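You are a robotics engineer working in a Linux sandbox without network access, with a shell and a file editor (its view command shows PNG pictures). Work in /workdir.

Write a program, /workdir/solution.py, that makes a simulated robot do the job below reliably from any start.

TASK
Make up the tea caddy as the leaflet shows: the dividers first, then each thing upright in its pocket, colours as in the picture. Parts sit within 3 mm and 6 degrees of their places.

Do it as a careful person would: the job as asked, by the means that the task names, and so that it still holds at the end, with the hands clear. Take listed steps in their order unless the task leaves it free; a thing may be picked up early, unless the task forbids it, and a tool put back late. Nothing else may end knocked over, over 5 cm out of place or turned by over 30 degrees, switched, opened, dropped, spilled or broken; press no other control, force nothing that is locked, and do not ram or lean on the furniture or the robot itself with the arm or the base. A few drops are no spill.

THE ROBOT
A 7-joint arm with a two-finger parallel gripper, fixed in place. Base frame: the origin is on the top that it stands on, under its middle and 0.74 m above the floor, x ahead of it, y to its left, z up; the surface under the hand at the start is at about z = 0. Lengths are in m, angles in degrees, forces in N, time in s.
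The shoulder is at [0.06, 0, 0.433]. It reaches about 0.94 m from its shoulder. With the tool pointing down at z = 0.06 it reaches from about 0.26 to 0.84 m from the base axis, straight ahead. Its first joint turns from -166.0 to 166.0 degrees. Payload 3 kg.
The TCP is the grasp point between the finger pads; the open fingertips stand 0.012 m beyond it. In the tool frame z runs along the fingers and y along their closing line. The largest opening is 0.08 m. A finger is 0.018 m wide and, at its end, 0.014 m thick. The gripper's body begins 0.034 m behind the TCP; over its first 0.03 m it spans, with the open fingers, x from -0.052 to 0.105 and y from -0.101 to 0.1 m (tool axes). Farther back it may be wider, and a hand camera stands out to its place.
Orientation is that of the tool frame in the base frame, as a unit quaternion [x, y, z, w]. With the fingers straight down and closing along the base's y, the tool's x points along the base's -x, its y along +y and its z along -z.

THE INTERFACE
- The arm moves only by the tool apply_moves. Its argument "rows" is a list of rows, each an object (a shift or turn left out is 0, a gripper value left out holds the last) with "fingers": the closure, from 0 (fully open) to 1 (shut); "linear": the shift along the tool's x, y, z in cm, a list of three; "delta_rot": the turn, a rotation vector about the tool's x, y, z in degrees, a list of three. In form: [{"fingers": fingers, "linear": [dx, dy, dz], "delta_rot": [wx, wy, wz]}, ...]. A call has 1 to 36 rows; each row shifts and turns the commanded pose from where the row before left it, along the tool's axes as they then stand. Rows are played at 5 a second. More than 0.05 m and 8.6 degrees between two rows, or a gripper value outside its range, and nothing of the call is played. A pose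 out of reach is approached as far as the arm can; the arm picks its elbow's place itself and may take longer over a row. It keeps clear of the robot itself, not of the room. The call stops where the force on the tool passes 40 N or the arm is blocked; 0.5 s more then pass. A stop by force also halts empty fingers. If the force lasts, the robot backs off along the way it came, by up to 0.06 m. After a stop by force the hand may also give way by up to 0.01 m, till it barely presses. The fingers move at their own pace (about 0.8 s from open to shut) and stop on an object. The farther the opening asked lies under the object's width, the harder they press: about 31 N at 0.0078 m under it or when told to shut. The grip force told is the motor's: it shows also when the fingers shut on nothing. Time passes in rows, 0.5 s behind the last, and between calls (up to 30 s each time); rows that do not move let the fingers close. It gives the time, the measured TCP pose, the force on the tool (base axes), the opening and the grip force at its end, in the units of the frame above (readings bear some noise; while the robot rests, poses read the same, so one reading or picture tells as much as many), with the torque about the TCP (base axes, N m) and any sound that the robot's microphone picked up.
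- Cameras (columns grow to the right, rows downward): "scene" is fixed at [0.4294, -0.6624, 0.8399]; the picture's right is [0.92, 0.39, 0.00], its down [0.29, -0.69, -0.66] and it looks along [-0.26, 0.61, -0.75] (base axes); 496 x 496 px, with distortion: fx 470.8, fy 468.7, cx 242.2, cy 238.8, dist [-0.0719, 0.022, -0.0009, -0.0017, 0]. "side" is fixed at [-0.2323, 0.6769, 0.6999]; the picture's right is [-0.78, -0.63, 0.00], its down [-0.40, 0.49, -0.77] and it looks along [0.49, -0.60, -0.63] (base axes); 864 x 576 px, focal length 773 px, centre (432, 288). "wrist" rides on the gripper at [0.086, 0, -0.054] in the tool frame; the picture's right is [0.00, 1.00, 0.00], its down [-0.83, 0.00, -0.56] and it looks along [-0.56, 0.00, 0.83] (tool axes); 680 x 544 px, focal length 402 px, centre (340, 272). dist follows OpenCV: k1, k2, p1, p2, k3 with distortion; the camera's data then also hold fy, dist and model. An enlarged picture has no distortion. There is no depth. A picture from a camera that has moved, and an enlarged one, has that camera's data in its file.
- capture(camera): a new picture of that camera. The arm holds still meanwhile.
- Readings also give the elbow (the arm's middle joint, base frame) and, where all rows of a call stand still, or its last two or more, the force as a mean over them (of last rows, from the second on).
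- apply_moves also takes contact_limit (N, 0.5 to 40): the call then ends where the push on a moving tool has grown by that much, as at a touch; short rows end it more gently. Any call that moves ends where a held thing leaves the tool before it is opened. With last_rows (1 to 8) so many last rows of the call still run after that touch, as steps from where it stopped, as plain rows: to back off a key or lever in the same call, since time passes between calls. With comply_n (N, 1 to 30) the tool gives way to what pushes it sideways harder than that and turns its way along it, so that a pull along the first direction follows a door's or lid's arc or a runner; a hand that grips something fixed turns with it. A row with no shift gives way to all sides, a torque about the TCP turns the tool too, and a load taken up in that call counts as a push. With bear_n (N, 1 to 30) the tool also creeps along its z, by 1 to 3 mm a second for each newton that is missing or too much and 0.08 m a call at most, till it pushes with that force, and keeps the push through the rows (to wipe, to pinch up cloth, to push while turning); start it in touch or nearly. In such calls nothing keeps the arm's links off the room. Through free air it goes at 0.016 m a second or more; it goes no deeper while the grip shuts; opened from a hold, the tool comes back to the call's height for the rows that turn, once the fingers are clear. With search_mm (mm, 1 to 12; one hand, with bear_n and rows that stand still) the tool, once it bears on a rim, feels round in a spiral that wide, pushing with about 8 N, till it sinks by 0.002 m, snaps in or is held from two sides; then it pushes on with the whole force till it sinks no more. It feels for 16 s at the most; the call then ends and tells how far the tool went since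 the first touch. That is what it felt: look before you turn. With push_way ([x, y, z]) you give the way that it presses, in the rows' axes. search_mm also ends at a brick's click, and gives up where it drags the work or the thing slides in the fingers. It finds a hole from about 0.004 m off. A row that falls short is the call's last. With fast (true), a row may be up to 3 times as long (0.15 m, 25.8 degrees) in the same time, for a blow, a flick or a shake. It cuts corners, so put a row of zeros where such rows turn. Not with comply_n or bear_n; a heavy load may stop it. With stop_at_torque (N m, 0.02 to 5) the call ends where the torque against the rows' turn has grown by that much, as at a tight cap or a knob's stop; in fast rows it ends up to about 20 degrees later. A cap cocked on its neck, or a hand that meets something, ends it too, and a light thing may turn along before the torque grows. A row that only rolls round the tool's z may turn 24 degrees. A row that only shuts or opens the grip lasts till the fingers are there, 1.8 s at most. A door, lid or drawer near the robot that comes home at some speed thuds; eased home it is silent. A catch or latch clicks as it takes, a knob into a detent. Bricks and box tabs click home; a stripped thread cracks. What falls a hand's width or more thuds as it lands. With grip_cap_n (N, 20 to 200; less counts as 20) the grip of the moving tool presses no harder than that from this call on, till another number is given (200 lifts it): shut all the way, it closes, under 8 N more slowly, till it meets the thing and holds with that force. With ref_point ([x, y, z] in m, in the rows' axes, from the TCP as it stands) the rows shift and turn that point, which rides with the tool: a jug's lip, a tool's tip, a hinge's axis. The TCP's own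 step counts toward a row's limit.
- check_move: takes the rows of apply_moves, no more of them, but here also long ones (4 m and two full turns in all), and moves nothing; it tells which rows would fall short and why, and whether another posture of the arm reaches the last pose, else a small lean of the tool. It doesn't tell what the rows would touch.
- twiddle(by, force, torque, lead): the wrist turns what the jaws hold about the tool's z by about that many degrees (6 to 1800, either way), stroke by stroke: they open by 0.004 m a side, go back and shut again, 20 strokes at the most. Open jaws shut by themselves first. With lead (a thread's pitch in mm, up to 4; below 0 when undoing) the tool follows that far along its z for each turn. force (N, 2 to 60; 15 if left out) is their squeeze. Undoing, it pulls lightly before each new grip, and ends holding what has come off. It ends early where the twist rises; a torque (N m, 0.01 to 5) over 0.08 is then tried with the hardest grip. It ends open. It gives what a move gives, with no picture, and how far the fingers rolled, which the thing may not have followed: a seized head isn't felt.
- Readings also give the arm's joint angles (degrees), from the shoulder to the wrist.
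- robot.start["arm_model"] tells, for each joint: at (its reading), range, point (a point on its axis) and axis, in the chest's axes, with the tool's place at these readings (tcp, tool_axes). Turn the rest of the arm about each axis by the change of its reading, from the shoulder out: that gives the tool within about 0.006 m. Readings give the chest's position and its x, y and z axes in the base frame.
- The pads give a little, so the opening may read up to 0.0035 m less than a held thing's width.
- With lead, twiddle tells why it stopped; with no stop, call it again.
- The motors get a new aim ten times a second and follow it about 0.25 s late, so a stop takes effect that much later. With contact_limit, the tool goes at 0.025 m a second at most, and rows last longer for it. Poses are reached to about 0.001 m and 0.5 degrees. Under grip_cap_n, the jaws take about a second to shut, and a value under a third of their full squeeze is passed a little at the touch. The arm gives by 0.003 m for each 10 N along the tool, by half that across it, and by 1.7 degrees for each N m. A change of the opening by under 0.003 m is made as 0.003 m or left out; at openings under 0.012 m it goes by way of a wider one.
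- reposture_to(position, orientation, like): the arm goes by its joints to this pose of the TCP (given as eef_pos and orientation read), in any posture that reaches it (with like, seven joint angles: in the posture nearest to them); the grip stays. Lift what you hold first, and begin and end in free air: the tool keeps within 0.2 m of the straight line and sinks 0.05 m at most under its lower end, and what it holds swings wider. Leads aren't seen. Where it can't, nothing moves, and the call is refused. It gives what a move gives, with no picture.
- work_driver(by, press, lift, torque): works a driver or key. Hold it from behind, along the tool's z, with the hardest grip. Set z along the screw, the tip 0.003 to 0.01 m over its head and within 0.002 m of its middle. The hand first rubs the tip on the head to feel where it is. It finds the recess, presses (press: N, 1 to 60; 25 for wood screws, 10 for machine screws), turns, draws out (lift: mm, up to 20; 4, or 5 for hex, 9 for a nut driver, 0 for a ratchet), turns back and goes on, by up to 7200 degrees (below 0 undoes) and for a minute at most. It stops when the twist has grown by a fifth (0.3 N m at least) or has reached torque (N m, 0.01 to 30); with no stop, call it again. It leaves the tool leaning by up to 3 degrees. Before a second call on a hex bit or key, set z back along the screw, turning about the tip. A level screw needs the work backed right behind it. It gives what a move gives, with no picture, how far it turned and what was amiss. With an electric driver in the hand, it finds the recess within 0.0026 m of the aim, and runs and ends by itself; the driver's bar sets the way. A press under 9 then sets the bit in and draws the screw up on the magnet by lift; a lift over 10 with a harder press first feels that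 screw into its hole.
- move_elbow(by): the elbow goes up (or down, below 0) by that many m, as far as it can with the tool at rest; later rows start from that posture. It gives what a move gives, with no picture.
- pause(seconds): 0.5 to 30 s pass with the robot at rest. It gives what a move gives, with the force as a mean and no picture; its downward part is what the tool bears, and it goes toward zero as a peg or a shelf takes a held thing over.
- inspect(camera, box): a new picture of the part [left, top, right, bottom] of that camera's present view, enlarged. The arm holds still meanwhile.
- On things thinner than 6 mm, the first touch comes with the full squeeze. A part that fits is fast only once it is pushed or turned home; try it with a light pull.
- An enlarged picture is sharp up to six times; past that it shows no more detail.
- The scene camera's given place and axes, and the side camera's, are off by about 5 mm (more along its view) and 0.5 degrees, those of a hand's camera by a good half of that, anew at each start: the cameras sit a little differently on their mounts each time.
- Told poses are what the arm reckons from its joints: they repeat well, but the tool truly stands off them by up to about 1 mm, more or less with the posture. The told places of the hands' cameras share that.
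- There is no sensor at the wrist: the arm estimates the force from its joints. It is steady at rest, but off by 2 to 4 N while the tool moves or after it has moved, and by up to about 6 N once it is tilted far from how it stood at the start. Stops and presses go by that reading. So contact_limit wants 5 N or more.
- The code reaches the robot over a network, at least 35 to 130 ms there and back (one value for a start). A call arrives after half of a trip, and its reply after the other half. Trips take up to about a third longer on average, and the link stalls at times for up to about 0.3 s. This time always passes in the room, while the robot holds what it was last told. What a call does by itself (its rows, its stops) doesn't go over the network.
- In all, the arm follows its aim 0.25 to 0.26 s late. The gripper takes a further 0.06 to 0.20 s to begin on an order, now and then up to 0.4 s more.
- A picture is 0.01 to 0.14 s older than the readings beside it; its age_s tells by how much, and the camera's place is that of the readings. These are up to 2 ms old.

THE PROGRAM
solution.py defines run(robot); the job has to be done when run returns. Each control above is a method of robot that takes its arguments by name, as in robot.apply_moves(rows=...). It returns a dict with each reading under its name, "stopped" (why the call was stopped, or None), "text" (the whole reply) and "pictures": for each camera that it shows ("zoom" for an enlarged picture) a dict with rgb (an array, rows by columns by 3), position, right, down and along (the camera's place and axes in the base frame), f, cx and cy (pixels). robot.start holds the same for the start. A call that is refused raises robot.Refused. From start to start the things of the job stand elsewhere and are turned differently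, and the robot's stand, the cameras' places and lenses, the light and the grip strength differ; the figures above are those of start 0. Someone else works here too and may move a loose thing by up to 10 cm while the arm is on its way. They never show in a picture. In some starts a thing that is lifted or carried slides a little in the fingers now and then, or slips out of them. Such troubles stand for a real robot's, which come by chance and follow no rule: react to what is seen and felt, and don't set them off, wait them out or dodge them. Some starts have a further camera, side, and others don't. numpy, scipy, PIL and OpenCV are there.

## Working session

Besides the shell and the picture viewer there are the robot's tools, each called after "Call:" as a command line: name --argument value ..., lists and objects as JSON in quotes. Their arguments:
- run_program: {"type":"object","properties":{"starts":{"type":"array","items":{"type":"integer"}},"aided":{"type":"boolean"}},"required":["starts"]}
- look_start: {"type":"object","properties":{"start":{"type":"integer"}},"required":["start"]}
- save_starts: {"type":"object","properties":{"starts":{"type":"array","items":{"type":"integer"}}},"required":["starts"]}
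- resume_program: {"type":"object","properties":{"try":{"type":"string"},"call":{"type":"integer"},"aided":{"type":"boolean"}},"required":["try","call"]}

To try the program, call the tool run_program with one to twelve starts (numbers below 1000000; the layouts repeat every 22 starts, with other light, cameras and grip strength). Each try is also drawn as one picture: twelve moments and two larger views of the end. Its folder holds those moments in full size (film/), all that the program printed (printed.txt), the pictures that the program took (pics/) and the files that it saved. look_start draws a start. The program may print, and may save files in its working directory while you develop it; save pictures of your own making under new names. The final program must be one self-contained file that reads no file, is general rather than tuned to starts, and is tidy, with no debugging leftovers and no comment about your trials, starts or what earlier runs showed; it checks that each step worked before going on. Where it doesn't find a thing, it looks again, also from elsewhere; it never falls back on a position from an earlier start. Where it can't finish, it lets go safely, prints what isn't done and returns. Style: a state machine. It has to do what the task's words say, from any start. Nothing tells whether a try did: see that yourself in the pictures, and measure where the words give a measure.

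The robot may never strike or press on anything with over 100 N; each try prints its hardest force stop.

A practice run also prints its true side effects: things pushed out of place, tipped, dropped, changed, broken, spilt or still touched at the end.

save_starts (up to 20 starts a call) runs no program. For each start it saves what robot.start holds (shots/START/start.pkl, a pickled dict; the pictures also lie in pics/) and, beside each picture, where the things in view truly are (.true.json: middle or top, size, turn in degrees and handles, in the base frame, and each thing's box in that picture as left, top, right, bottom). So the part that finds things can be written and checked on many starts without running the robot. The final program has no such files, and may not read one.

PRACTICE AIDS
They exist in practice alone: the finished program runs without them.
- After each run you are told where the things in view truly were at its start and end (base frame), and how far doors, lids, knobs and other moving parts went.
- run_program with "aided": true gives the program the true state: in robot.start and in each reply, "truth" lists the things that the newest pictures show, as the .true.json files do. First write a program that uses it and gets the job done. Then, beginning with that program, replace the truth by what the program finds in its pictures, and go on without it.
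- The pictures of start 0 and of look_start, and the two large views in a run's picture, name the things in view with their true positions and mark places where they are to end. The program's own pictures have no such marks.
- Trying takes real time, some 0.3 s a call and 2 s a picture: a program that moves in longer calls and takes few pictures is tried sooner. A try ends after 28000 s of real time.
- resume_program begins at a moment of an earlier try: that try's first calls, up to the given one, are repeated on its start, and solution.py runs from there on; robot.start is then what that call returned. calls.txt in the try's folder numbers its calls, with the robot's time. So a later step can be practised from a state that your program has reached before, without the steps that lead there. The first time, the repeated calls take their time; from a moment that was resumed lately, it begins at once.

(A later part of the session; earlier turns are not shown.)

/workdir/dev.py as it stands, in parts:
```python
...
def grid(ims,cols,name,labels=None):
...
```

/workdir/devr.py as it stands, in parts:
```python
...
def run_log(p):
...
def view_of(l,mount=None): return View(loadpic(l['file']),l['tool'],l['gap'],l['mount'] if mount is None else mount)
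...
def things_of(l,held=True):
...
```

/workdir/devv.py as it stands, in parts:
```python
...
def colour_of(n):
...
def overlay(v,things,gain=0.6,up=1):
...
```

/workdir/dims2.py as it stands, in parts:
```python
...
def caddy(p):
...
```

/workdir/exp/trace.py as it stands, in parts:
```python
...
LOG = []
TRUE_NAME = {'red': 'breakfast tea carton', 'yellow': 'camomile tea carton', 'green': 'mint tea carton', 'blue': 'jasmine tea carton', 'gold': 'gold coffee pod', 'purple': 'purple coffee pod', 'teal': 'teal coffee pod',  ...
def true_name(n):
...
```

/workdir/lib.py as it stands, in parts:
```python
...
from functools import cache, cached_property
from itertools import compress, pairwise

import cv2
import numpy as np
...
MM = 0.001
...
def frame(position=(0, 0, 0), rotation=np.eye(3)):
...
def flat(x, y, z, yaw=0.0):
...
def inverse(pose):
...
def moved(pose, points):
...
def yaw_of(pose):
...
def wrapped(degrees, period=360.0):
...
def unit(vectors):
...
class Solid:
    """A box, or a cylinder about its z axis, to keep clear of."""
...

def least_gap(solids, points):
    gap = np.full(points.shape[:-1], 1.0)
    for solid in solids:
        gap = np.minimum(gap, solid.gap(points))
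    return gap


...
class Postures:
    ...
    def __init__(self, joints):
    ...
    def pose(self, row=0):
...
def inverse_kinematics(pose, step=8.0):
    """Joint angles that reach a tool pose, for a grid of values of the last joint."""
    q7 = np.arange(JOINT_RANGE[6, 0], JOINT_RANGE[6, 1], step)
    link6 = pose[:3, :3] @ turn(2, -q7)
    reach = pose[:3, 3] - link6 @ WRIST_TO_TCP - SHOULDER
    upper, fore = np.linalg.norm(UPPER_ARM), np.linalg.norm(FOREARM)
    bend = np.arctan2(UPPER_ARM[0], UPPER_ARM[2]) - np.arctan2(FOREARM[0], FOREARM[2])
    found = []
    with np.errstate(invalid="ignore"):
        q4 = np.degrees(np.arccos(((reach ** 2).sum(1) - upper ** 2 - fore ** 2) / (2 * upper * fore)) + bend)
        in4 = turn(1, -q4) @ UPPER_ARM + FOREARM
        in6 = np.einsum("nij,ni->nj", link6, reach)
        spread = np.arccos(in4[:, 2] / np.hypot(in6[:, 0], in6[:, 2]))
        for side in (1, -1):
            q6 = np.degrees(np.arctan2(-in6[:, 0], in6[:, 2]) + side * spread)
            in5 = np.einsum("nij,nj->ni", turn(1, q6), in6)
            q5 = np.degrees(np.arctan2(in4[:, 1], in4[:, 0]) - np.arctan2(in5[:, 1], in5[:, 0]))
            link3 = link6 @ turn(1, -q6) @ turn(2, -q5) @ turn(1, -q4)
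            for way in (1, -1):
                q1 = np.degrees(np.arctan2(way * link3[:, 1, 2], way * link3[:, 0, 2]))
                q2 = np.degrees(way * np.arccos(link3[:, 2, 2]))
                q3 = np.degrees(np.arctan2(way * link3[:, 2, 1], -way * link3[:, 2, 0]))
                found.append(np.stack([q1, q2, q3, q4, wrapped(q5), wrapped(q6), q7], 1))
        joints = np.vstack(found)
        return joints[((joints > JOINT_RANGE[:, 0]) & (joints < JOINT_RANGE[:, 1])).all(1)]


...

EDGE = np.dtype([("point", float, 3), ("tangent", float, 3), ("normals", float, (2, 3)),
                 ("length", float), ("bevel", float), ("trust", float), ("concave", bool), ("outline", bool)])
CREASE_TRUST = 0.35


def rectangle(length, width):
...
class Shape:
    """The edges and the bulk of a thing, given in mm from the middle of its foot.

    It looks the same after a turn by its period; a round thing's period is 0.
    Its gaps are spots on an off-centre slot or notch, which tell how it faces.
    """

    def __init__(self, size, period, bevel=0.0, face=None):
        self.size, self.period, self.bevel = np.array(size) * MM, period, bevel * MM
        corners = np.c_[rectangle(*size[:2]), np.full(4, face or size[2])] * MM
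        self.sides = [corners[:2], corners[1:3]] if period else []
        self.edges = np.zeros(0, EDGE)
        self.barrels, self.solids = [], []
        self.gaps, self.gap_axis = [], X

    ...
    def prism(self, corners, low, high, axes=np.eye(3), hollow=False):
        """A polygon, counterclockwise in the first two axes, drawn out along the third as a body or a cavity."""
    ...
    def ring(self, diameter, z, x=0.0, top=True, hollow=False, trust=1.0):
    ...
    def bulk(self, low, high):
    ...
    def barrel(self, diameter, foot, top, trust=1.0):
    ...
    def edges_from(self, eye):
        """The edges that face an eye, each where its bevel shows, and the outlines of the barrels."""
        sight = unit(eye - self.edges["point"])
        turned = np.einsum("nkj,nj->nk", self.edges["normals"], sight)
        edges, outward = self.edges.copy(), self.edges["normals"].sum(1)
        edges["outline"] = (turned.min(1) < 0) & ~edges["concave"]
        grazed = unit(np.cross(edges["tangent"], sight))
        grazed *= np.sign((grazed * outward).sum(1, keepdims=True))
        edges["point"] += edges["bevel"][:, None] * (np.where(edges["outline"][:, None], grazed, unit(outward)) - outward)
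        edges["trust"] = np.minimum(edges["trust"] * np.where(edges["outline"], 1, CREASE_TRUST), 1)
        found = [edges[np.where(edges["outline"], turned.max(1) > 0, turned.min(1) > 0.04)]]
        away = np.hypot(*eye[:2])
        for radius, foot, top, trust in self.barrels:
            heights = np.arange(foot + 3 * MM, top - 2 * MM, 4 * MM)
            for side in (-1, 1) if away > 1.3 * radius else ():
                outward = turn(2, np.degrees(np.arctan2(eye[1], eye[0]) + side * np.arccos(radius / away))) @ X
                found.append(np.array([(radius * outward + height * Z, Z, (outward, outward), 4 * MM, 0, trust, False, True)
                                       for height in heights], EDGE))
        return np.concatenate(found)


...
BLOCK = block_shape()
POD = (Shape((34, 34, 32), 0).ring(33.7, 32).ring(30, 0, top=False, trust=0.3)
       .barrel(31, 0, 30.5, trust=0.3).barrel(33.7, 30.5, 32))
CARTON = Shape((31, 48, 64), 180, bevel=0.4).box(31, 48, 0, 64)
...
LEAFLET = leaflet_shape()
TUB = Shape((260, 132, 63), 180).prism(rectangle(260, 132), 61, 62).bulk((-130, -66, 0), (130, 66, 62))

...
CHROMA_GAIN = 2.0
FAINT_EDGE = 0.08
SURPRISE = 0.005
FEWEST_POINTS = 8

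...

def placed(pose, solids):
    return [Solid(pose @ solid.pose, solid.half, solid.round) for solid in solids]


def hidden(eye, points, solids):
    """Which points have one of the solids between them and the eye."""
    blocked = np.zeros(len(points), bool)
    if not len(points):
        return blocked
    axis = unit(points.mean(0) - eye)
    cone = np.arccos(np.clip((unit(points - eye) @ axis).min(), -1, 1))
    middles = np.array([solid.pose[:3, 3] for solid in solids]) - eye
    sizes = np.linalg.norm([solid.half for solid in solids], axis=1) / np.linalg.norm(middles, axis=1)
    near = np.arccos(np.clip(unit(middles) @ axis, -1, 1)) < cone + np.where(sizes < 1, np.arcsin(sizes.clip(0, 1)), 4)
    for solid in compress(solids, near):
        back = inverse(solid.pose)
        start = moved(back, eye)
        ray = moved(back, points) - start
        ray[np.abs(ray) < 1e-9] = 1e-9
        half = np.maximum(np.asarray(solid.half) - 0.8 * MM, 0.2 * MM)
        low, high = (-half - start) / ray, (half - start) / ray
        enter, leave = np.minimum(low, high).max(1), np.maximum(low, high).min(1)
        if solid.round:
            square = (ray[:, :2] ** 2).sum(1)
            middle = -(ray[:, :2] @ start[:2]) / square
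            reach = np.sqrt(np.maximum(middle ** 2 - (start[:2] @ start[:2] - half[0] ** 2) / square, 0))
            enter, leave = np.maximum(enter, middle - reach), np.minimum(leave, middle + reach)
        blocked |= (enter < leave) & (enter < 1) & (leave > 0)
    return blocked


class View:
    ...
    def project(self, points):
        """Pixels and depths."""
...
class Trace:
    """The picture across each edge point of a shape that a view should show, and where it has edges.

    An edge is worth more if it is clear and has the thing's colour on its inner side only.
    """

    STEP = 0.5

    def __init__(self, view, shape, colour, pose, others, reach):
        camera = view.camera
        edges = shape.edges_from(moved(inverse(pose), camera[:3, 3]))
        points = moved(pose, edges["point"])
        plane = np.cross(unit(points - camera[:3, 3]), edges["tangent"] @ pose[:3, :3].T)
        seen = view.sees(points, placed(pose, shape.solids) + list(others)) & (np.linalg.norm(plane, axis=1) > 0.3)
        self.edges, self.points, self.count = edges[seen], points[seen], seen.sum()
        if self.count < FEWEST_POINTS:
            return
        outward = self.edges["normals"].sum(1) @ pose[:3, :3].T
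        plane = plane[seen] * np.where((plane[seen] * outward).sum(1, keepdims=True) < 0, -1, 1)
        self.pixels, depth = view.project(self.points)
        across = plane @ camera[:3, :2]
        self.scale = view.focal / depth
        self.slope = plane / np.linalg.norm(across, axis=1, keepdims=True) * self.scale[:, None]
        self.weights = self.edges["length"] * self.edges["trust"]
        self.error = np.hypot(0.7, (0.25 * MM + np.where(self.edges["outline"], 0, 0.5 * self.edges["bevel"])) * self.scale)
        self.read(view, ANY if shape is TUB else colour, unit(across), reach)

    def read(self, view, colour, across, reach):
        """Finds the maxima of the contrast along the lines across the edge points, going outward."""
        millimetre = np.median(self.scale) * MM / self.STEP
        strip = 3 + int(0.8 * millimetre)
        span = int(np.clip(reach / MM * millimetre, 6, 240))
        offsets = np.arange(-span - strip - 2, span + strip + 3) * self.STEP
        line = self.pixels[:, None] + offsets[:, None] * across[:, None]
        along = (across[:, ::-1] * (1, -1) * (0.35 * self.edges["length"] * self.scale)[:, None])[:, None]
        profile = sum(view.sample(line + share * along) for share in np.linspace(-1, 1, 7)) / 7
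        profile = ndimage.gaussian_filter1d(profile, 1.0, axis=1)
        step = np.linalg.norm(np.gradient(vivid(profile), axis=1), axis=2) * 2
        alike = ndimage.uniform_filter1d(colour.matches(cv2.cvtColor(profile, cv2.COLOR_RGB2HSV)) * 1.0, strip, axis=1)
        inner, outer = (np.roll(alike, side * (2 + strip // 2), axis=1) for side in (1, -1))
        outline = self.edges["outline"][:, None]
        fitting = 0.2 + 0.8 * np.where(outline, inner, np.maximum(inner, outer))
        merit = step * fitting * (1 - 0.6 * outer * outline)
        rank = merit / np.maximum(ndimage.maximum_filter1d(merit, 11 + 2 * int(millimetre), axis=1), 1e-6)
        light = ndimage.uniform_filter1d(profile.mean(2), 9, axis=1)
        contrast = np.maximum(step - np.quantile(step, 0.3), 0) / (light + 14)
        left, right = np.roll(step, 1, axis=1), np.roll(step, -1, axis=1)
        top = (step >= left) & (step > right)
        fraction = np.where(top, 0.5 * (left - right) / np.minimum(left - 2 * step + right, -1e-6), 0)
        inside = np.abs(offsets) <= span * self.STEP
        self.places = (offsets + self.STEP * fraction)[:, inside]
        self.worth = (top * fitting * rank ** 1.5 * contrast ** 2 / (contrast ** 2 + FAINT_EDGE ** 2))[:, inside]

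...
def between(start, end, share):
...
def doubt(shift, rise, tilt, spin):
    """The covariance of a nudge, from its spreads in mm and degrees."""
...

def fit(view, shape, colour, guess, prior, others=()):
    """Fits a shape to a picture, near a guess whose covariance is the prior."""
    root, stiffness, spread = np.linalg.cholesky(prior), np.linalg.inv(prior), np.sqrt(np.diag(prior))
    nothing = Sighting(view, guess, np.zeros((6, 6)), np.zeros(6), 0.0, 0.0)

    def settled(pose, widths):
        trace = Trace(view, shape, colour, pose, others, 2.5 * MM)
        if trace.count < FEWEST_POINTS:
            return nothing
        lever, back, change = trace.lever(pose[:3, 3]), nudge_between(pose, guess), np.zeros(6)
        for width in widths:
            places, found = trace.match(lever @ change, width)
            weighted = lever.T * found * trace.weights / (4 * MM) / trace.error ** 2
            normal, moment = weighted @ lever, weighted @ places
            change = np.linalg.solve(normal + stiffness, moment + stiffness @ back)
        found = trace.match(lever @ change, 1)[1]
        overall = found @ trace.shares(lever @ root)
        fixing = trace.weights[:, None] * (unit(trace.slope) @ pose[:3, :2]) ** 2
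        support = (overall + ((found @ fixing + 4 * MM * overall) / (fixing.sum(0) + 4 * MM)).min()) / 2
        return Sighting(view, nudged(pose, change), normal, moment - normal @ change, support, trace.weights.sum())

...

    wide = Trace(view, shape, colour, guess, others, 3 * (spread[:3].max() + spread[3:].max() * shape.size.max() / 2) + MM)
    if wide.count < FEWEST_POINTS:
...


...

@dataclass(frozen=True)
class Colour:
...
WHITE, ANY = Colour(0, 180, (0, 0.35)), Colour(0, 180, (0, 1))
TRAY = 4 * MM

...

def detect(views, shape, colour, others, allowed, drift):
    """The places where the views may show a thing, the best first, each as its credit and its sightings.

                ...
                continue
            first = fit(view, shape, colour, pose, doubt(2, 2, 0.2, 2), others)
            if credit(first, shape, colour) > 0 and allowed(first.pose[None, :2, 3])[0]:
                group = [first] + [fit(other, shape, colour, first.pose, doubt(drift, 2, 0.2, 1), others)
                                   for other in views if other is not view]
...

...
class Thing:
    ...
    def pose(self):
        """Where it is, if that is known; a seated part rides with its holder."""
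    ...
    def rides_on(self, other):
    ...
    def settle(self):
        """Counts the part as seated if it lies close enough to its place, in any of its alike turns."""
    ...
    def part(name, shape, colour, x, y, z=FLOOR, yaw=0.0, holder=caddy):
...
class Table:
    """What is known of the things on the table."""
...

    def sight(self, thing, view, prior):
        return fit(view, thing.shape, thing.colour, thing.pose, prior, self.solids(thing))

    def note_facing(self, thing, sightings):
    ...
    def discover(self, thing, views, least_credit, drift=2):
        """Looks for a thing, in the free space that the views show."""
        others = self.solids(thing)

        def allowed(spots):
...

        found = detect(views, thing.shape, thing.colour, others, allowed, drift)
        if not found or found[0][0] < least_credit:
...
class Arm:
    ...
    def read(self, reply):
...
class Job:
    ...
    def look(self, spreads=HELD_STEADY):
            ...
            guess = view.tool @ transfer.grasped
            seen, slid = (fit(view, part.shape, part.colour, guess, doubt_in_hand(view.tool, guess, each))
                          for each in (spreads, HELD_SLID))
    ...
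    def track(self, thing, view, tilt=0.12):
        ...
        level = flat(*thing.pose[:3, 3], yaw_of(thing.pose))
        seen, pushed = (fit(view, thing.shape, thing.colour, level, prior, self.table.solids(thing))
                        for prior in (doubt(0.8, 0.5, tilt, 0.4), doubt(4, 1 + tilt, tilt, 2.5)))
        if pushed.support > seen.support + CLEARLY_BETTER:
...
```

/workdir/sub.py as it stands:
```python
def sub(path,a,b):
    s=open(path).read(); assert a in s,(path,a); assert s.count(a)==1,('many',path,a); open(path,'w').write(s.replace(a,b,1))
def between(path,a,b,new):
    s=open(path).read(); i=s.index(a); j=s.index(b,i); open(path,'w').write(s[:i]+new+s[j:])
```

```bash
cd /workdir; cat devv.py | sed -n 1,60p; python3 - <<'EOF'
from devr import *
ims=[]
for r,k,box in (('019_start0',53,(220,240,460,480)),('019_start2',74,None),('019_start7',68,None),('019_start6',116,(220,240,460,480)),('019_start7',101,(220,240,460,480)),('019_start2',58,(220,240,460,480))):
    l=run_log('runs/'+r)[k]; v=view_of(l); th=[t for t in things_of(l) if t[0]==l['part']]
    c=v.project(moved(th[0][2],[0,0,.03]))[0].astype(int); h=110
    im=overlay(v,th,0.7,2); im=np.pad(im,((2*h,2*h),(2*h,2*h),(0,0)))
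    ims.append(im[2*c[1]:2*c[1]+4*h,2*c[0]:2*c[0]+4*h])
grid(ims,3,'v/s.png',list(range(6)))
EOF
```

```text
from dev import *
import dev
from lib import *
np.set_printoptions(precision=2,suppress=True,linewidth=170)
SH={'tea caddy':CADDY,'long divider':LONG_DIVIDER,'short divider':SHORT_DIVIDER,'pod block':BLOCK,'sugar pot':POT,'sugar pot lid':LID,'tea cup':CUP}
def shape_of(n): return POD if 'coffee' in n else CARTON if 'carton' in n else SH.get(n)
def colour_of(n):
    for k,c in (('breakfast',RED),('red',RED),('camomile',YELLOW),('yellow',YELLOW),('mint',GREEN),('green',GREEN),('jasmine',BLUE),('blue',BLUE),('gold',GOLD),('purple',PURPLE),('teal',TEAL),('divider',BAMBOO),('lid',BAMBOO),('caddy',BROWN),('block',BROWN),('tub',TEAL),('leaflet',ANY)):
        if k in n: return c
    return WHITE
def true_things(T):
    return [[t['name'],shape_of(t['name']),flat(*t['centre'][:2],t['foot_top_z'][0],t['yaw'])] for t in T if shape_of(t['name']) is not None]
def mkview(l,src='cam',mount=MOUNT):
    r,p=l[1],l[2]
    T=frame(r['eef_pos'],Rotation.from_quat(r['orientation']).as_matrix())
    if src=='cam': T=frame(p['position'],Rotation.from_matrix(np.column_stack([p['right'],p['down'],p['along']])).as_matrix())@inverse(MOUNT)
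    return View(p,T,r['finger_gap'],mount)
def overlay(v,things,gain=0.6,up=1):
    im=(255*(v.image/255)**gain).astype(np.uint8); im=cv2.resize(im,None,fx=up,fy=up,interpolation=cv2.INTER_CUBIC)
    for i,(n,s,P) in enumerate(things):
        oth=[x for j,(_,s2,P2) in enumerate(things) if j!=i for x in placed(P2,s2.solids)]
        t=Trace(v,s,colour_of(n),P,oth,0.002)
        if t.count>=8:
            for (u,w),c,o in zip(t.pixels,t.match(np.zeros(t.count),1)[1],t.edges['outline']): cv2.circle(im,(int(((u+.5)*up-.5)*16),int(((w+.5)*up-.5)*16)),20 if o else 13,((0,255,0) if o else (0,255,255)) if c>0.3 else (255,0,0) if o else (255,0,255),-1,cv2.LINE_AA,4)
    return im

U=np.array([1000]*3+[57.3]*3)
def load_run(p):
    L=pickle.load(open(p+'/log.pkl','rb')); th={}
    for l in L:
        for t in l[3] or []: th[(t['name'],tuple(t['centre']))]=t
    return L,true_things(th.values())
def others_of(things,i): return [x for j,(_,s2,P2) in enumerate(things) if j!=i for x in placed(P2,s2.solids)]
def calib(L,things,src,rounds=2,mount=MOUNT):
    things=[list(t) for t in things]
    for k in range(rounds):
        views=[mkview(l,src,mount) for l in L]; S=[]
        for i,(n,s,P) in enumerate(things):
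            o=others_of(things,i)
            g=[fit(v,s,colour_of(n),P,doubt(3.5,2,0.4,1.5) if k==0 else doubt(1,1,0.2,0.4),o) for v in views]
            S.append([x for x in g if x.support>0.35 and x.length>0.06])
        mount,P=adjust(mount,S,[t[2] for t in things],[doubt(5,0.7,0.1,2)]*len(things))
        for t,p in zip(things,P): t[2]=p
    return mount,things,S
```

View /workdir/v/s.png

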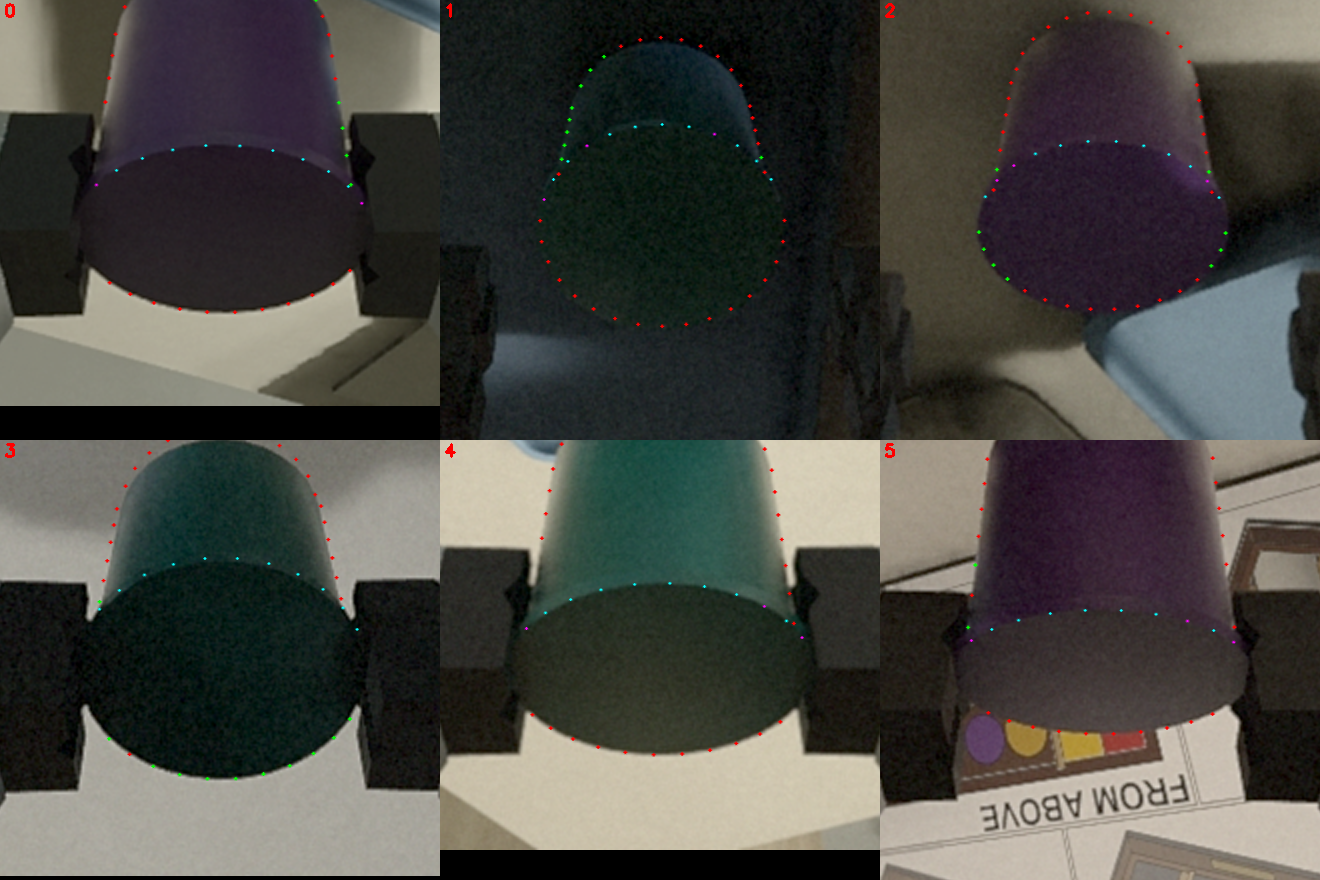

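```bash
cd /workdir; python3 - <<'EOF'
from devr import *
ims=[]
for r,k in (('019_start2',101),('019_start2',195),('019_start6',131),('019_start6',257)):
    l=run_log('runs/'+r)[k]; v=view_of(l)
    ims.append(overlay(v,things_of(l),0.55,1))
grid(ims,2,'v/s.png',list(range(6)))
EOF
```

```text
(no output)
```

View /workdir/v/s.png

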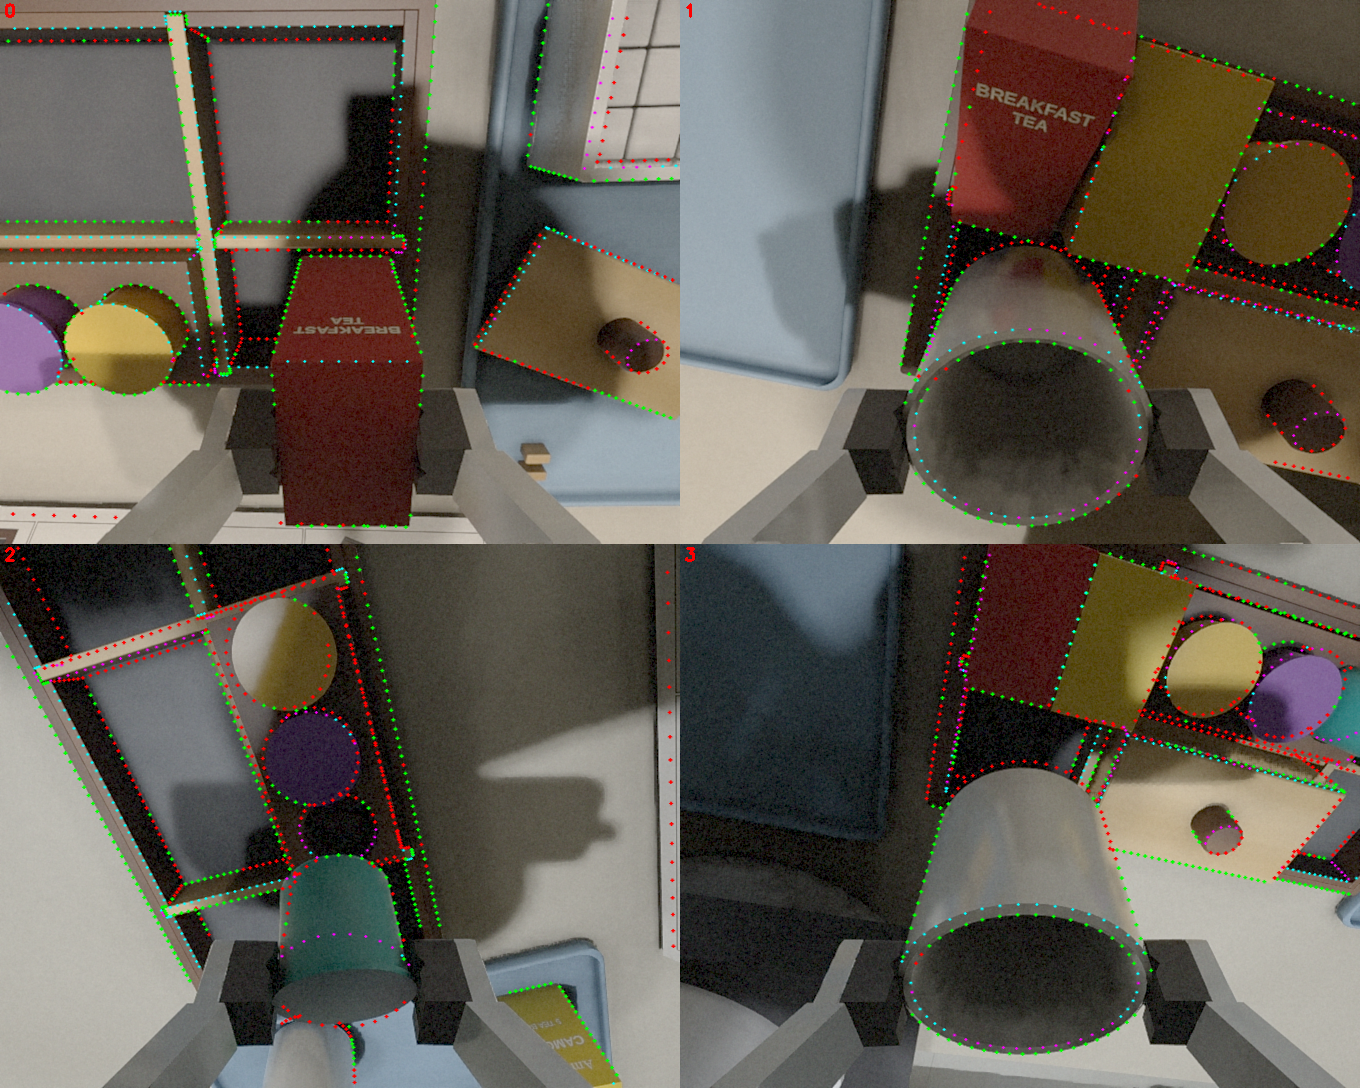

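```bash
cd /workdir; python3 - <<'EOF'
from sub import *
p='src/00_head.py'
sub(p,'from itertools import compress, pairwise\n','from itertools import compress, pairwise\nfrom typing import NamedTuple\n')
sub(p,'''def least_gap(''','''def placed(pose, solids):
    return [Solid(pose @ solid.pose, solid.half, solid.round) for solid in solids]


def least_gap(''')
p='src/20_shapes.py'
sub(p,'''EDGE = np.dtype([("point", float, 3), ("tangent", float, 3), ("normals", float, (2, 3)),
                 ("length", float), ("bevel", float), ("trust", float), ("concave", bool), ("outline", bool)])
CREASE_TRUST = 0.35
''','''class Colour(NamedTuple):
    hue: float
    spread: float
    least_saturation: float
    most_saturation: float = 1.0

    def matches(self, hsv):
        return ((np.abs(wrapped(hsv[..., 0] - self.hue)) <= self.spread)
                & (hsv[..., 1] >= self.least_saturation) & (hsv[..., 1] <= self.most_saturation))


RED, YELLOW, GOLD = Colour(3, 14, 0.3), Colour(47, 13, 0.35), Colour(41, 13, 0.25)
GREEN, TEAL, BLUE, PURPLE = Colour(116, 25, 0.2), Colour(168, 22, 0.18), Colour(220, 13, 0.25), Colour(290, 35, 0.07)
BROWN, BAMBOO, WHITE, ANY = Colour(23, 15, 0.1), Colour(40, 10.5, 0.17), Colour(0, 180, 0, 0.35), Colour(0, 180, 0)

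EDGE = np.dtype([("point", float, 3), ("tangent", float, 3), ("normals", float, (2, 3)), ("colour", float, 4),
                 ("length", float), ("bevel", float), ("trust", float), ("concave", bool), ("outline", bool)])
CREASE_TRUST = 0.35
''')
sub(p,'''    Its gaps are spots on an off-centre slot or notch, which tell how it faces.
''','''    Its gaps are spots on an off-centre slot or notch, which tell how it faces.
    It is tinted if the thing's colour shows up to its edges.
''')
sub(p,'''bevel=0.0, face=None):
        self.size, self.period, self.bevel = np.array(size) * MM, period, bevel * MM''','''bevel=0.0, face=None, tinted=True):
        self.size, self.period, self.bevel, self.tinted = np.array(size) * MM, period, bevel * MM, tinted''')
sub(p,'''(radius * outward + height * Z, Z, (outward, outward), 4 * MM, 0, trust, False, True)
                                       for height in heights], EDGE))
        return np.concatenate(found)
''','''(radius * outward + height * Z, Z, (outward, outward), ANY,
                                        4 * MM, 0, trust, False, True) for height in heights], EDGE))
        return np.concatenate(found)


@dataclass
class Model:
    """A coloured shape, with the models that ride on it and their poses in its frame."""
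    shape: Shape
    colour: Colour
    riders: list = ()

    @property
    def solids(self):
        return self.shape.solids + [solid for rider, seat in self.riders for solid in placed(seat, rider.solids)]

    def edges_from(self, eye):
        found = [self.shape.edges_from(eye)]
        found[0]["colour"] = self.colour if self.shape.tinted else ANY
        for rider, seat in self.riders:
            edges = rider.edges_from(moved(inverse(seat), eye))
            edges["point"] = moved(seat, edges["point"])
            edges["tangent"], edges["normals"] = edges["tangent"] @ seat[:3, :3].T, edges["normals"] @ seat[:3, :3].T
            found.append(edges)
        return np.concatenate(found)
''')
sub(p,'''POD = (Shape((34, 34, 32), 0).ring(33.7, 32).ring(30, 0, top=False, trust=0.3)
       .barrel(31, 0, 30.5, trust=0.3).barrel(33.7, 30.5, 32))''','''POD = (Shape((34, 34, 32), 0, tinted=False).ring(33.7, 32).ring(POD_FOOT, 0, top=False, trust=0.5)
       .barrel(POD_BODY, 0, 30.5, trust=0.5).barrel(33.7, 30.5, 32))'''.replace('POD_FOOT','28').replace('POD_BODY','30'))
sub(p,'TUB = Shape((260, 132, 63), 180).prism(rectangle(260, 132), 61, 62).bulk((-130, -66, 0), (130, 66, 62))','TUB = Shape((260, 132, 63), 180, tinted=False).prism(rectangle(260, 132), 61, 62).bulk((-130, -66, 0), (130, 66, 62))')
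p='src/30_vision.py'
between(p,'def placed(','def hidden(','')
sub(p,'def __init__(self, view, shape, colour, pose, others, reach):','def __init__(self, view, model, pose, others, reach):')
sub(p,'edges = shape.edges_from(','edges = model.edges_from(')
sub(p,'placed(pose, shape.solids) + list(others)','placed(pose, model.solids) + list(others)')
sub(p,'self.read(view, ANY if shape is TUB else colour, unit(across), reach)','self.read(view, Colour(*self.edges["colour"].T[..., None]), unit(across), reach)')
sub(p,'each edge point of a shape that','each edge point of a model that')
sub(p,'''def fit(view, shape, colour, guess, prior, others=()):
    """Fits a shape''','''def fit(view, model, guess, prior, others=()):
    """Fits a model''')
sub(p,'Trace(view, shape, colour, pose,','Trace(view, model, pose,')
sub(p,'''    wide = Trace(view, shape, colour, guess, others, 3 * (spread[:3].max() + spread[3:].max() * shape.size.max() / 2) + MM)''','''    reach = 3 * (spread[:3].max() + spread[3:].max() * model.shape.size.max() / 2) + MM
    wide = Trace(view, model, guess, others, reach)''')
p='src/40_detect.py'
between(p,'@dataclass(frozen=True)','TRAY = 4','')
sub(p,'''def detect(views, shape, colour, others''','''def detect(views, model, others''')
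sub(p,'''    found = []
    for view in views:''','''    found, shape, colour = [], model.shape, model.colour
    for view in views:''')
sub(p,'fit(view, shape, colour, pose,','fit(view, model, pose,')
sub(p,'fit(other, shape, colour, first','fit(other, model, first')
p='src/60_parts.py'
sub(p,'''    def sight(self, thing, view, prior):
        return fit(view, thing.shape, thing.colour, thing.pose, prior, self.solids(thing))
''','''    def model(self, thing):
        """A thing with all that is seated in it."""
        return Model(thing.shape, thing.colour,
                     [(self.model(part), part.seat) for part in self.parts if part.seated and part.holder is thing])

    def around(self, thing):
        """The solids of all but a thing and what is seated in it."""
        return self.solids(thing, *[part for part in self.parts if part.rides_on(thing)])

    def sight(self, thing, view, prior, guess=None):
        return fit(view, self.model(thing), thing.pose if guess is None else guess, prior, self.around(thing))
''')
sub(p,'others = self.solids(thing)\n','others = self.around(thing)\n')
sub(p,'detect(views, thing.shape, thing.colour, others','detect(views, self.model(thing), others')
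p='src/80_job.py'
sub(p,'fit(view, part.shape, part.colour, guess,','fit(view, self.table.model(part), guess,')
sub(p,'''(fit(view, thing.shape, thing.colour, level, prior, self.table.solids(thing))
''','''(self.table.sight(thing, view, prior, level)
''')
sub('devv.py','t=Trace(v,s,colour_of(n),P,oth,0.002)','t=Trace(v,Model(s,colour_of(n)),P,oth,0.002)')
EOF
./build.sh exp/trace.py
cat > tpod.py <<'EOF'
from devr import *
import lib
T=Table(); col={t.name:t.colour for t in T.things}
cases=[]
for r in ('018_start8','019_start0','019_start7','019_start6','019_start2'):
    L=run_log('runs/'+r)
    for k,l in L.items():
        if l['part'] and l['part'].endswith(' pod') and l['poses'][l['part']] is not None:
            t=[t for t in l['truth'] if t['name']==l['part'].replace(' pod',' coffee pod')]
            if t and t[0]['tilt']==0 and (l['in_hand'] is not None or k%2): cases.append((l,t[0],view_of(l)))
cases=cases[::2]
print(len(cases))
def test(shape):
    out=[]
    for l,t,v in cases:
        n=l['part']; th=things_of(l); P=[x[2] for x in th if x[0]==n][0]
        P=flat(*P[:2,3],t['centre'][2]-.016-.0009,0)
        others=[s for m,sh,Q in th if m!=n for s in placed(Q,sh.solids)]
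        f=fit(v,Model(shape,col[n]),P,doubt(1.5,2,0.2,0.5),others)
        out.append((f.support,(f.pose[2,3]-P[2,3])*1000))
    o=np.array(out); return 'sup %.3f min %.2f z %.2f +- %.2f'%(o[:,0].mean(),o[:,0].min(),np.median(o[:,1]),o[:,1].std())
for body,foot,fz in ((31,30,0),(30.4,29,0),(30,28,0),(30,29,0),(29.6,28,0),(30,26,0),(30,30,1)):
    s=Shape((34,34,32),0,tinted=False).ring(33.7,32).ring(foot,fz,top=False,trust=.5).barrel(body,0,30.5,trust=.5).barrel(33.7,30.5,32)
    print(body,foot,fz,test(s))
EOF
python3 - < tpod.py
```

```text
42
31 30 0 sup 0.758 min 0.60 z -0.21 +- 0.58
30.4 29 0 sup 0.751 min 0.56 z 0.27 +- 0.53
30 28 0 sup 0.741 min 0.53 z 0.38 +- 0.52
30 29 0 sup 0.708 min 0.49 z 0.37 +- 0.57
29.6 28 0 sup 0.671 min 0.46 z 0.39 +- 0.64
30 26 0 sup 0.778 min 0.61 z 0.50 +- 0.49
30 30 1 sup 0.712 min 0.53 z 0.19 +- 0.52
```

```bash
cd /workdir; python3 - <<'EOF'
from sub import *
between('tpod.py','for body,foot,fz in','    print(body','''for body,foot,fz in (((30.6,30.6),26,0),((31,30),26,0),((31,29),26,0),((30.6,30.6),25,0),((30.6,30.6),27,0),((31,31),26,0),((31,31),30.6,2.5),((30.6,30.6),24,0)):
    s=Shape((34,34,32),0,tinted=False).ring(33.7,32).ring(foot,fz,top=False,trust=.5).barrel(body[0],14,30.5,trust=.5).barrel(body[1],0,18,trust=.5).barrel(33.7,30.5,32)
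''')
EOF
python3 - < tpod.py
cat > tasm.py <<'EOF'
from devr import *
def table_of(l):
    T=Table()
    for t in T.things: t.loose_pose=l['poses'][t.name]
    for p in T.parts:
        if p.pose is not None and p.holder.pose is not None and p.name!=l['part']: p.settle()
    return T
for r in ('019_start2','019_start6','019_start0'):
    L=run_log('runs/'+r); out=[]
    for k,l in L.items():
        if l['in_hand'] is None or l['poses']['caddy'] is None: continue
        c=[t for t in l['truth'] if t['name']=='tea caddy']
        if not c or np.linalg.norm(l['tool'][:2,3]-c[0]['centre'][:2])>0.14 or l['tool'][2,3]>0.2: continue
        T=table_of(l); v=view_of(l); part=[p for p in T.parts if p.name==l['part']][0]; part.pose=l['tool']@l['in_hand']
        P=flat(*T.caddy.pose[:3,3],yaw_of(T.caddy.pose))
        a,b=(T.sight(T.caddy,v,pr,P) for pr in (doubt(0.8,0.5,.12,.4),doubt(4,1.1,.12,2.5)))
        far=[T.sight(T.caddy,v,doubt(4,1.1,.12,2.5),P@flat(dx,dy,0,w)).support for dx,dy,w in ((.025,0,0),(0,.025,0),(.04,-.03,10))]
        e=lambda f:((f.pose[:2,3]-c[0]['centre'][:2])*1000).round(1)
        print(r[4:],k,l['part'],'%.2f %.2f'%(a.support,b.support),e(a),e(b),'len %.0f'%(a.length*1000),np.round(far,2))
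EOF
python3 - < tasm.py | awk 'NR%2==1 || /carton|cup/' | cut -c1-120
```

```text
42
(30.6, 30.6) 26 0 sup 0.836 min 0.64 z 0.27 +- 0.45
(31, 30) 26 0 sup 0.795 min 0.60 z 0.29 +- 0.47
(31, 29) 26 0 sup 0.731 min 0.52 z 0.17 +- 0.47
(30.6, 30.6) 25 0 sup 0.836 min 0.64 z 0.27 +- 0.45
(30.6, 30.6) 27 0 sup 0.836 min 0.64 z 0.27 +- 0.45
(31, 31) 26 0 sup 0.848 min 0.61 z 0.09 +- 0.48
(31, 31) 30.6 2.5 sup 0.833 min 0.65 z 0.16 +- 0.47
(30.6, 30.6) 24 0 sup 0.836 min 0.64 z 0.27 +- 0.45
start2 16 long divider 0.67 0.67 [-1.4  0.7] [-1.4  0.8] len 1178 [0.32 0.14 0.07]
start2 28 left divider 0.56 0.56 [-1.5  0.2] [-1.5  0.2] len 1762 [0.27 0.13 0.09]
start2 38 right divider 0.61 0.61 [-1.6  0.3] [-1.6  0.3] len 1958 [0.3  0.19 0.07]
start2 48 pod block 0.64 0.64 [-1.   0.3] [-1.   0.3] len 1882 [0.19 0.25 0.04]
start2 58 purple pod 0.54 0.54 [-1.  -0.2] [-1.  -0.2] len 2020 [0.17 0.18 0.09]
start2 68 gold pod 0.60 0.60 [-1.3 -0.3] [-1.3 -0.3] len 1936 [0.23 0.15 0.07]
start2 100 red carton 0.60 0.60 [-1.   0.3] [-1.   0.3] len 2309 [0.21 0.12 0.06]
start2 101 red carton 0.49 0.50 [-1.1  0.4] [-1.1  0.4] len 1474 [0.14 0.17 0.06]
start2 102 red carton 0.29 0.58 [-4.   0.5] [-0.9  0.5] len 1478 [0.18 0.23 0.05]
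start2 116 red carton 0.58 0.58 [-1.2  0.5] [-1.1  0.5] len 2276 [0.24 0.23 0.06]
start2 117 red carton 0.59 0.59 [-1.1  0.5] [-1.1  0.5] len 2276 [0.24 0.24 0.07]
start2 118 red carton 0.46 0.46 [-0.8  0.5] [-0.8  0.5] len 1227 [0.12 0.12 0.08]
start2 134 yellow carton 0.52 0.52 [-1.2  1. ] [-1.2  1. ] len 1479 [0.2  0.09 0.06]
start2 135 yellow carton 0.55 0.55 [-1.3  1. ] [-1.3  1. ] len 1054 [0.21 0.08 0.07]
start2 144 blue carton 0.70 0.70 [-1.6  0.1] [-1.6  0.1] len 1319 [0.26 0.18 0.07]
start2 145 blue carton 0.68 0.68 [-1.5  0. ] [-1.5  0. ] len 1013 [0.21 0.21 0.08]
start2 164 green carton 0.61 0.61 [-1.4 -0. ] [-1.4 -0. ] len 1493 [0.23 0.1  0.06]
start2 165 green carton 0.63 0.63 [-1.3  0.1] [-1.3  0.1] len 1115 [0.28 0.12 0.1 ]
start2 174 sugar pot 0.51 0.50 [-1.9  0.7] [-1.9  0.7] len 1503 [0.12 0.26 0.08]
start2 184 lid 0.64 0.64 [-1.4  0.2] [-1.4  0.2] len 1866 [0.2  0.43 0.06]
start2 194 left cup 0.46 0.46 [-1.6  0.2] [-1.6  0.2] len 2237 [0.19 0.09 0.1 ]
start2 195 left cup 0.39 0.39 [-1.2  0.2] [-1.2  0.2] len 1229 [0.15 0.11 0.09]
start2 196 left cup 0.17 0.36 [-8.3  0. ] [-1.2  0.1] len 1228 [0.14 0.21 0.08]
start2 205 right cup 0.20 0.42 [-9.   0.5] [-1.8  0.8] len 1436 [0.11 0.1  0.06]
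start2 214 right cup 0.42 0.43 [-1.9  0.8] [-1.8  0.7] len 1468 [0.14 0.11 0.06]
start2 215 right cup 0.49 0.49 [-1.6  0.7] [-1.7  0.8] len 722 [0.14 0.18 0.06]
start6 56 long divider 0.57 0.58 [0.2 1. ] [0.2 1.1] len 1183 [0.31 0.14 0.03]
start6 67 left divider 0.51 0.51 [1.  1.4] [1.  1.4] len 1841 [0.26 0.19 0.07]
start6 77 right divider 0.56 0.56 [0.4 1.7] [0.4 1.7] len 2108 [0.26 0.2  0.04]
start6 87 pod block 0.58 0.58 [0.7 1.4] [0.7 1.4] len 1871 [0.32 0.3  0.08]
start6 97 purple pod 0.68 0.68 [0.3 1.2] [0.3 1.2] len 2436 [0.2  0.19 0.03]
start6 107 gold pod 0.60 0.60 [0.2 0.8] [0.2 0.8] len 2009 [0.22 0.15 0.04]
start6 117 teal pod 0.60 0.59 [0.2 1.4] [0.2 1.5] len 2056 [0.21 0.11 0.05]
start6 119 teal pod 0.56 0.56 [-0.   1.5] [-0.   1.5] len 1240 [0.28 0.15 0.06]
start6 131 teal pod 0.52 0.52 [0.3 2.3] [0.3 2.3] len 1489 [0.27 0.12 0.04]
start6 137 teal pod 0.42 0.42 [0.1 0.9] [0.1 1. ] len 1779 [0.18 0.1  0.07]
start6 146 teal pod 0.46 0.46 [-0.1  0.5] [-0.1  0.5] len 1954 [0.22 0.08 0.05]
start6 187 red carton 0.28 0.44 [-0.4 -3.3] [-0.5  1.5] len 1618 [0.17 0.1  0.04]
start6 188 red carton 0.46 0.45 [-0.1  1.5] [-0.2  1.5] len 1283 [0.17 0.11 0.07]
start6 197 yellow carton 0.51 0.50 [-0.  -0.1] [-0.  -0.1] len 1578 [0.24 0.25 0.04]
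start6 198 yellow carton 0.67 0.67 [-0.1  0.1] [-0.1  0.1] len 1072 [0.37 0.29 0.07]
start6 207 blue carton 0.46 0.46 [-0.7 -0. ] [-0.7 -0.1] len 1380 [0.18 0.13 0.05]
start6 208 blue carton 0.45 0.45 [-0.5  0.3] [-0.5  0.4] len 1035 [0.17 0.11 0.06]
start6 227 green carton 0.48 0.48 [-0.9 -0.2] [-1.  -0.3] len 1467 [0.23 0.1  0.04]
start6 228 green carton 0.40 0.40 [-0.3  0.2] [-0.3  0.2] len 1105 [0.27 0.07 0.05]
start6 237 sugar pot 0.50 0.50 [1.4 1.3] [1.4 1.4] len 1683 [0.19 0.25 0.05]
start6 247 lid 0.50 0.50 [0.2 1.6] [0.2 1.6] len 1328 [0.16 0.17 0.07]
start6 257 left cup 0.40 0.37 [0.1 1.4] [-0.9  1.1] len 1996 [0.15 0.11 0.05]
start0 14 long divider 0.61 0.61 [1.2 0.4] [1.2 0.4] len 951 [0.27 0.09 0.05]
start0 25 left divider 0.61 0.61 [1.  1.2] [1.  1.3] len 1326 [0.23 0.24 0.05]
start0 35 right divider 0.56 0.55 [1.  0.8] [1.  0.8] len 1359 [0.32 0.23 0.04]
start0 45 pod block 0.62 0.62 [0.8 0.8] [0.8 0.8] len 1128 [0.29 0.13 0.1 ]
start0 55 purple pod 0.66 0.66 [1.7 0.8] [1.7 0.8] len 1789 [0.17 0.21 0.05]
start0 65 gold pod 0.69 0.69 [1.1 0.3] [1.1 0.3] len 2063 [0.24 0.16 0.04]
start0 75 teal pod 0.60 0.60 [1.1 0.8] [1.1 0.8] len 1748 [0.22 0.13 0.05]
start0 84 red carton 0.61 0.61 [1.1 0.6] [1.1 0.6] len 1120 [0.24 0.28 0.06]
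start0 85 red carton 0.67 0.67 [1.  0.8] [1.  0.8] len 792 [0.47 0.34 0.04]
start0 94 yellow carton 0.60 0.60 [1.4 0.8] [1.4 0.8] len 1347 [0.27 0.27 0.05]
start0 95 yellow carton 0.62 0.62 [1.  0.7] [1.  0.7] len 1073 [0.22 0.28 0.03]
start0 104 blue carton 0.68 0.68 [1.2 0.6] [1.2 0.6] len 1445 [0.29 0.12 0.03]
start0 105 blue carton 0.67 0.67 [1.  0.5] [1.  0.5] len 1082 [0.21 0.09 0.04]
start0 114 green carton 0.62 0.62 [1.  0.7] [1.  0.7] len 1508 [0.27 0.07 0.04]
start0 115 green carton 0.61 0.61 [1.  0.8] [1.  0.8] len 1114 [0.26 0.07 0.06]
start0 125 sugar pot 0.46 0.46 [1.  1.1] [1.  1.1] len 1189 [0.17 0.09 0.06]
start0 135 lid 0.58 0.58 [1.7 0.8] [1.7 0.8] len 1665 [0.23 0.18 0.05]
start0 144 left cup 0.54 0.53 [1. 1.] [1. 1.] len 2066 [0.18 0.1  0.05]
start0 145 left cup 0.55 0.55 [1. 1.] [1. 1.] len 1159 [0.18 0.12 0.04]
start0 154 right cup 0.56 0.57 [1.4 1.1] [1.4 1.1] len 1988 [0.16 0.16 0.03]
start0 155 right cup 0.52 0.52 [1.2 1.1] [1.2 1.1] len 1226 [0.15 0.16 0.03]
```

```bash
cd /workdir; python3 - <<'EOF'
from sub import *
sub('src/20_shapes.py','''.ring(33.7, 32).ring(28, 0, top=False, trust=0.5)
       .barrel(30, 0, 30.5, trust=0.5).barrel(33.7, 30.5, 32))''','''.ring(33.7, 32)
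       .barrel(30.8, 0, 30.5, trust=0.5).barrel(33.7, 30.5, 32))''')
sub('src/30_vision.py','''        self.places = (offsets''','''        self.weights = self.weights * (1 - np.exp(-(light[:, np.abs(offsets) <= 3].max(1) / DIM) ** 2) + 0.05)
        self.places = (offsets''')
sub('src/30_vision.py','FAINT_EDGE = 0.08\n','FAINT_EDGE = 0.08\nDIM = 20\n')
EOF
./build.sh exp/trace.py
cat > tasm.py <<'EOF'
from devr import *
import lib
def table_of(l):
    T=Table()
    for t in T.things: t.loose_pose=l['poses'][t.name]
    for p in T.parts:
        if p.pose is not None and p.holder.pose is not None and p.name!=l['part']: p.settle()
    return T
cases=[]
for r in ('019_start2','019_start6','019_start0'):
    L=run_log('runs/'+r); out=[]
    for k,l in L.items():
        if l['in_hand'] is None or l['poses']['caddy'] is None: continue
        c=[t for t in l['truth'] if t['name']=='tea caddy']
        if not c or np.linalg.norm(l['tool'][:2,3]-c[0]['centre'][:2])>0.14 or l['tool'][2,3]>0.2: continue
        if 'pod' in l['part'] and k%3 or 'divider' in l['part'] and k%2: continue
        T=table_of(l); part=[p for p in T.parts if p.name==l['part']][0]; part.pose=l['tool']@l['in_hand']
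        cases.append((T,view_of(l)))
cases=cases[::2]
for dim in (0.01,15,30,50):
    lib.DIM=dim; tr=[]; fa=[]
    for T,v in cases:
        P=flat(*T.caddy.pose[:3,3],yaw_of(T.caddy.pose))
        tr.append(T.sight(T.caddy,v,doubt(4,1.1,.12,2.5),P).support)
        fa+=[T.sight(T.caddy,v,doubt(4,1.1,.12,2.5),P@flat(dx,dy,0,w)).support for dx,dy,w in ((.025,0,0),(0,.025,0))]
    print(dim,np.quantile(tr,[0,.05,.15,.5]).round(2),np.quantile(fa,[.5,.9,.97,1]).round(2))
EOF
python3 - < tasm.py
```

```text
0.01 [0.37 0.41 0.46 0.55] [0.18 0.29 0.33 0.47]
15 [0.37 0.43 0.49 0.62] [0.2  0.36 0.4  0.51]
30 [0.37 0.45 0.51 0.63] [0.22 0.37 0.42 0.54]
50 [0.37 0.46 0.52 0.65] [0.22 0.38 0.45 0.56]
```

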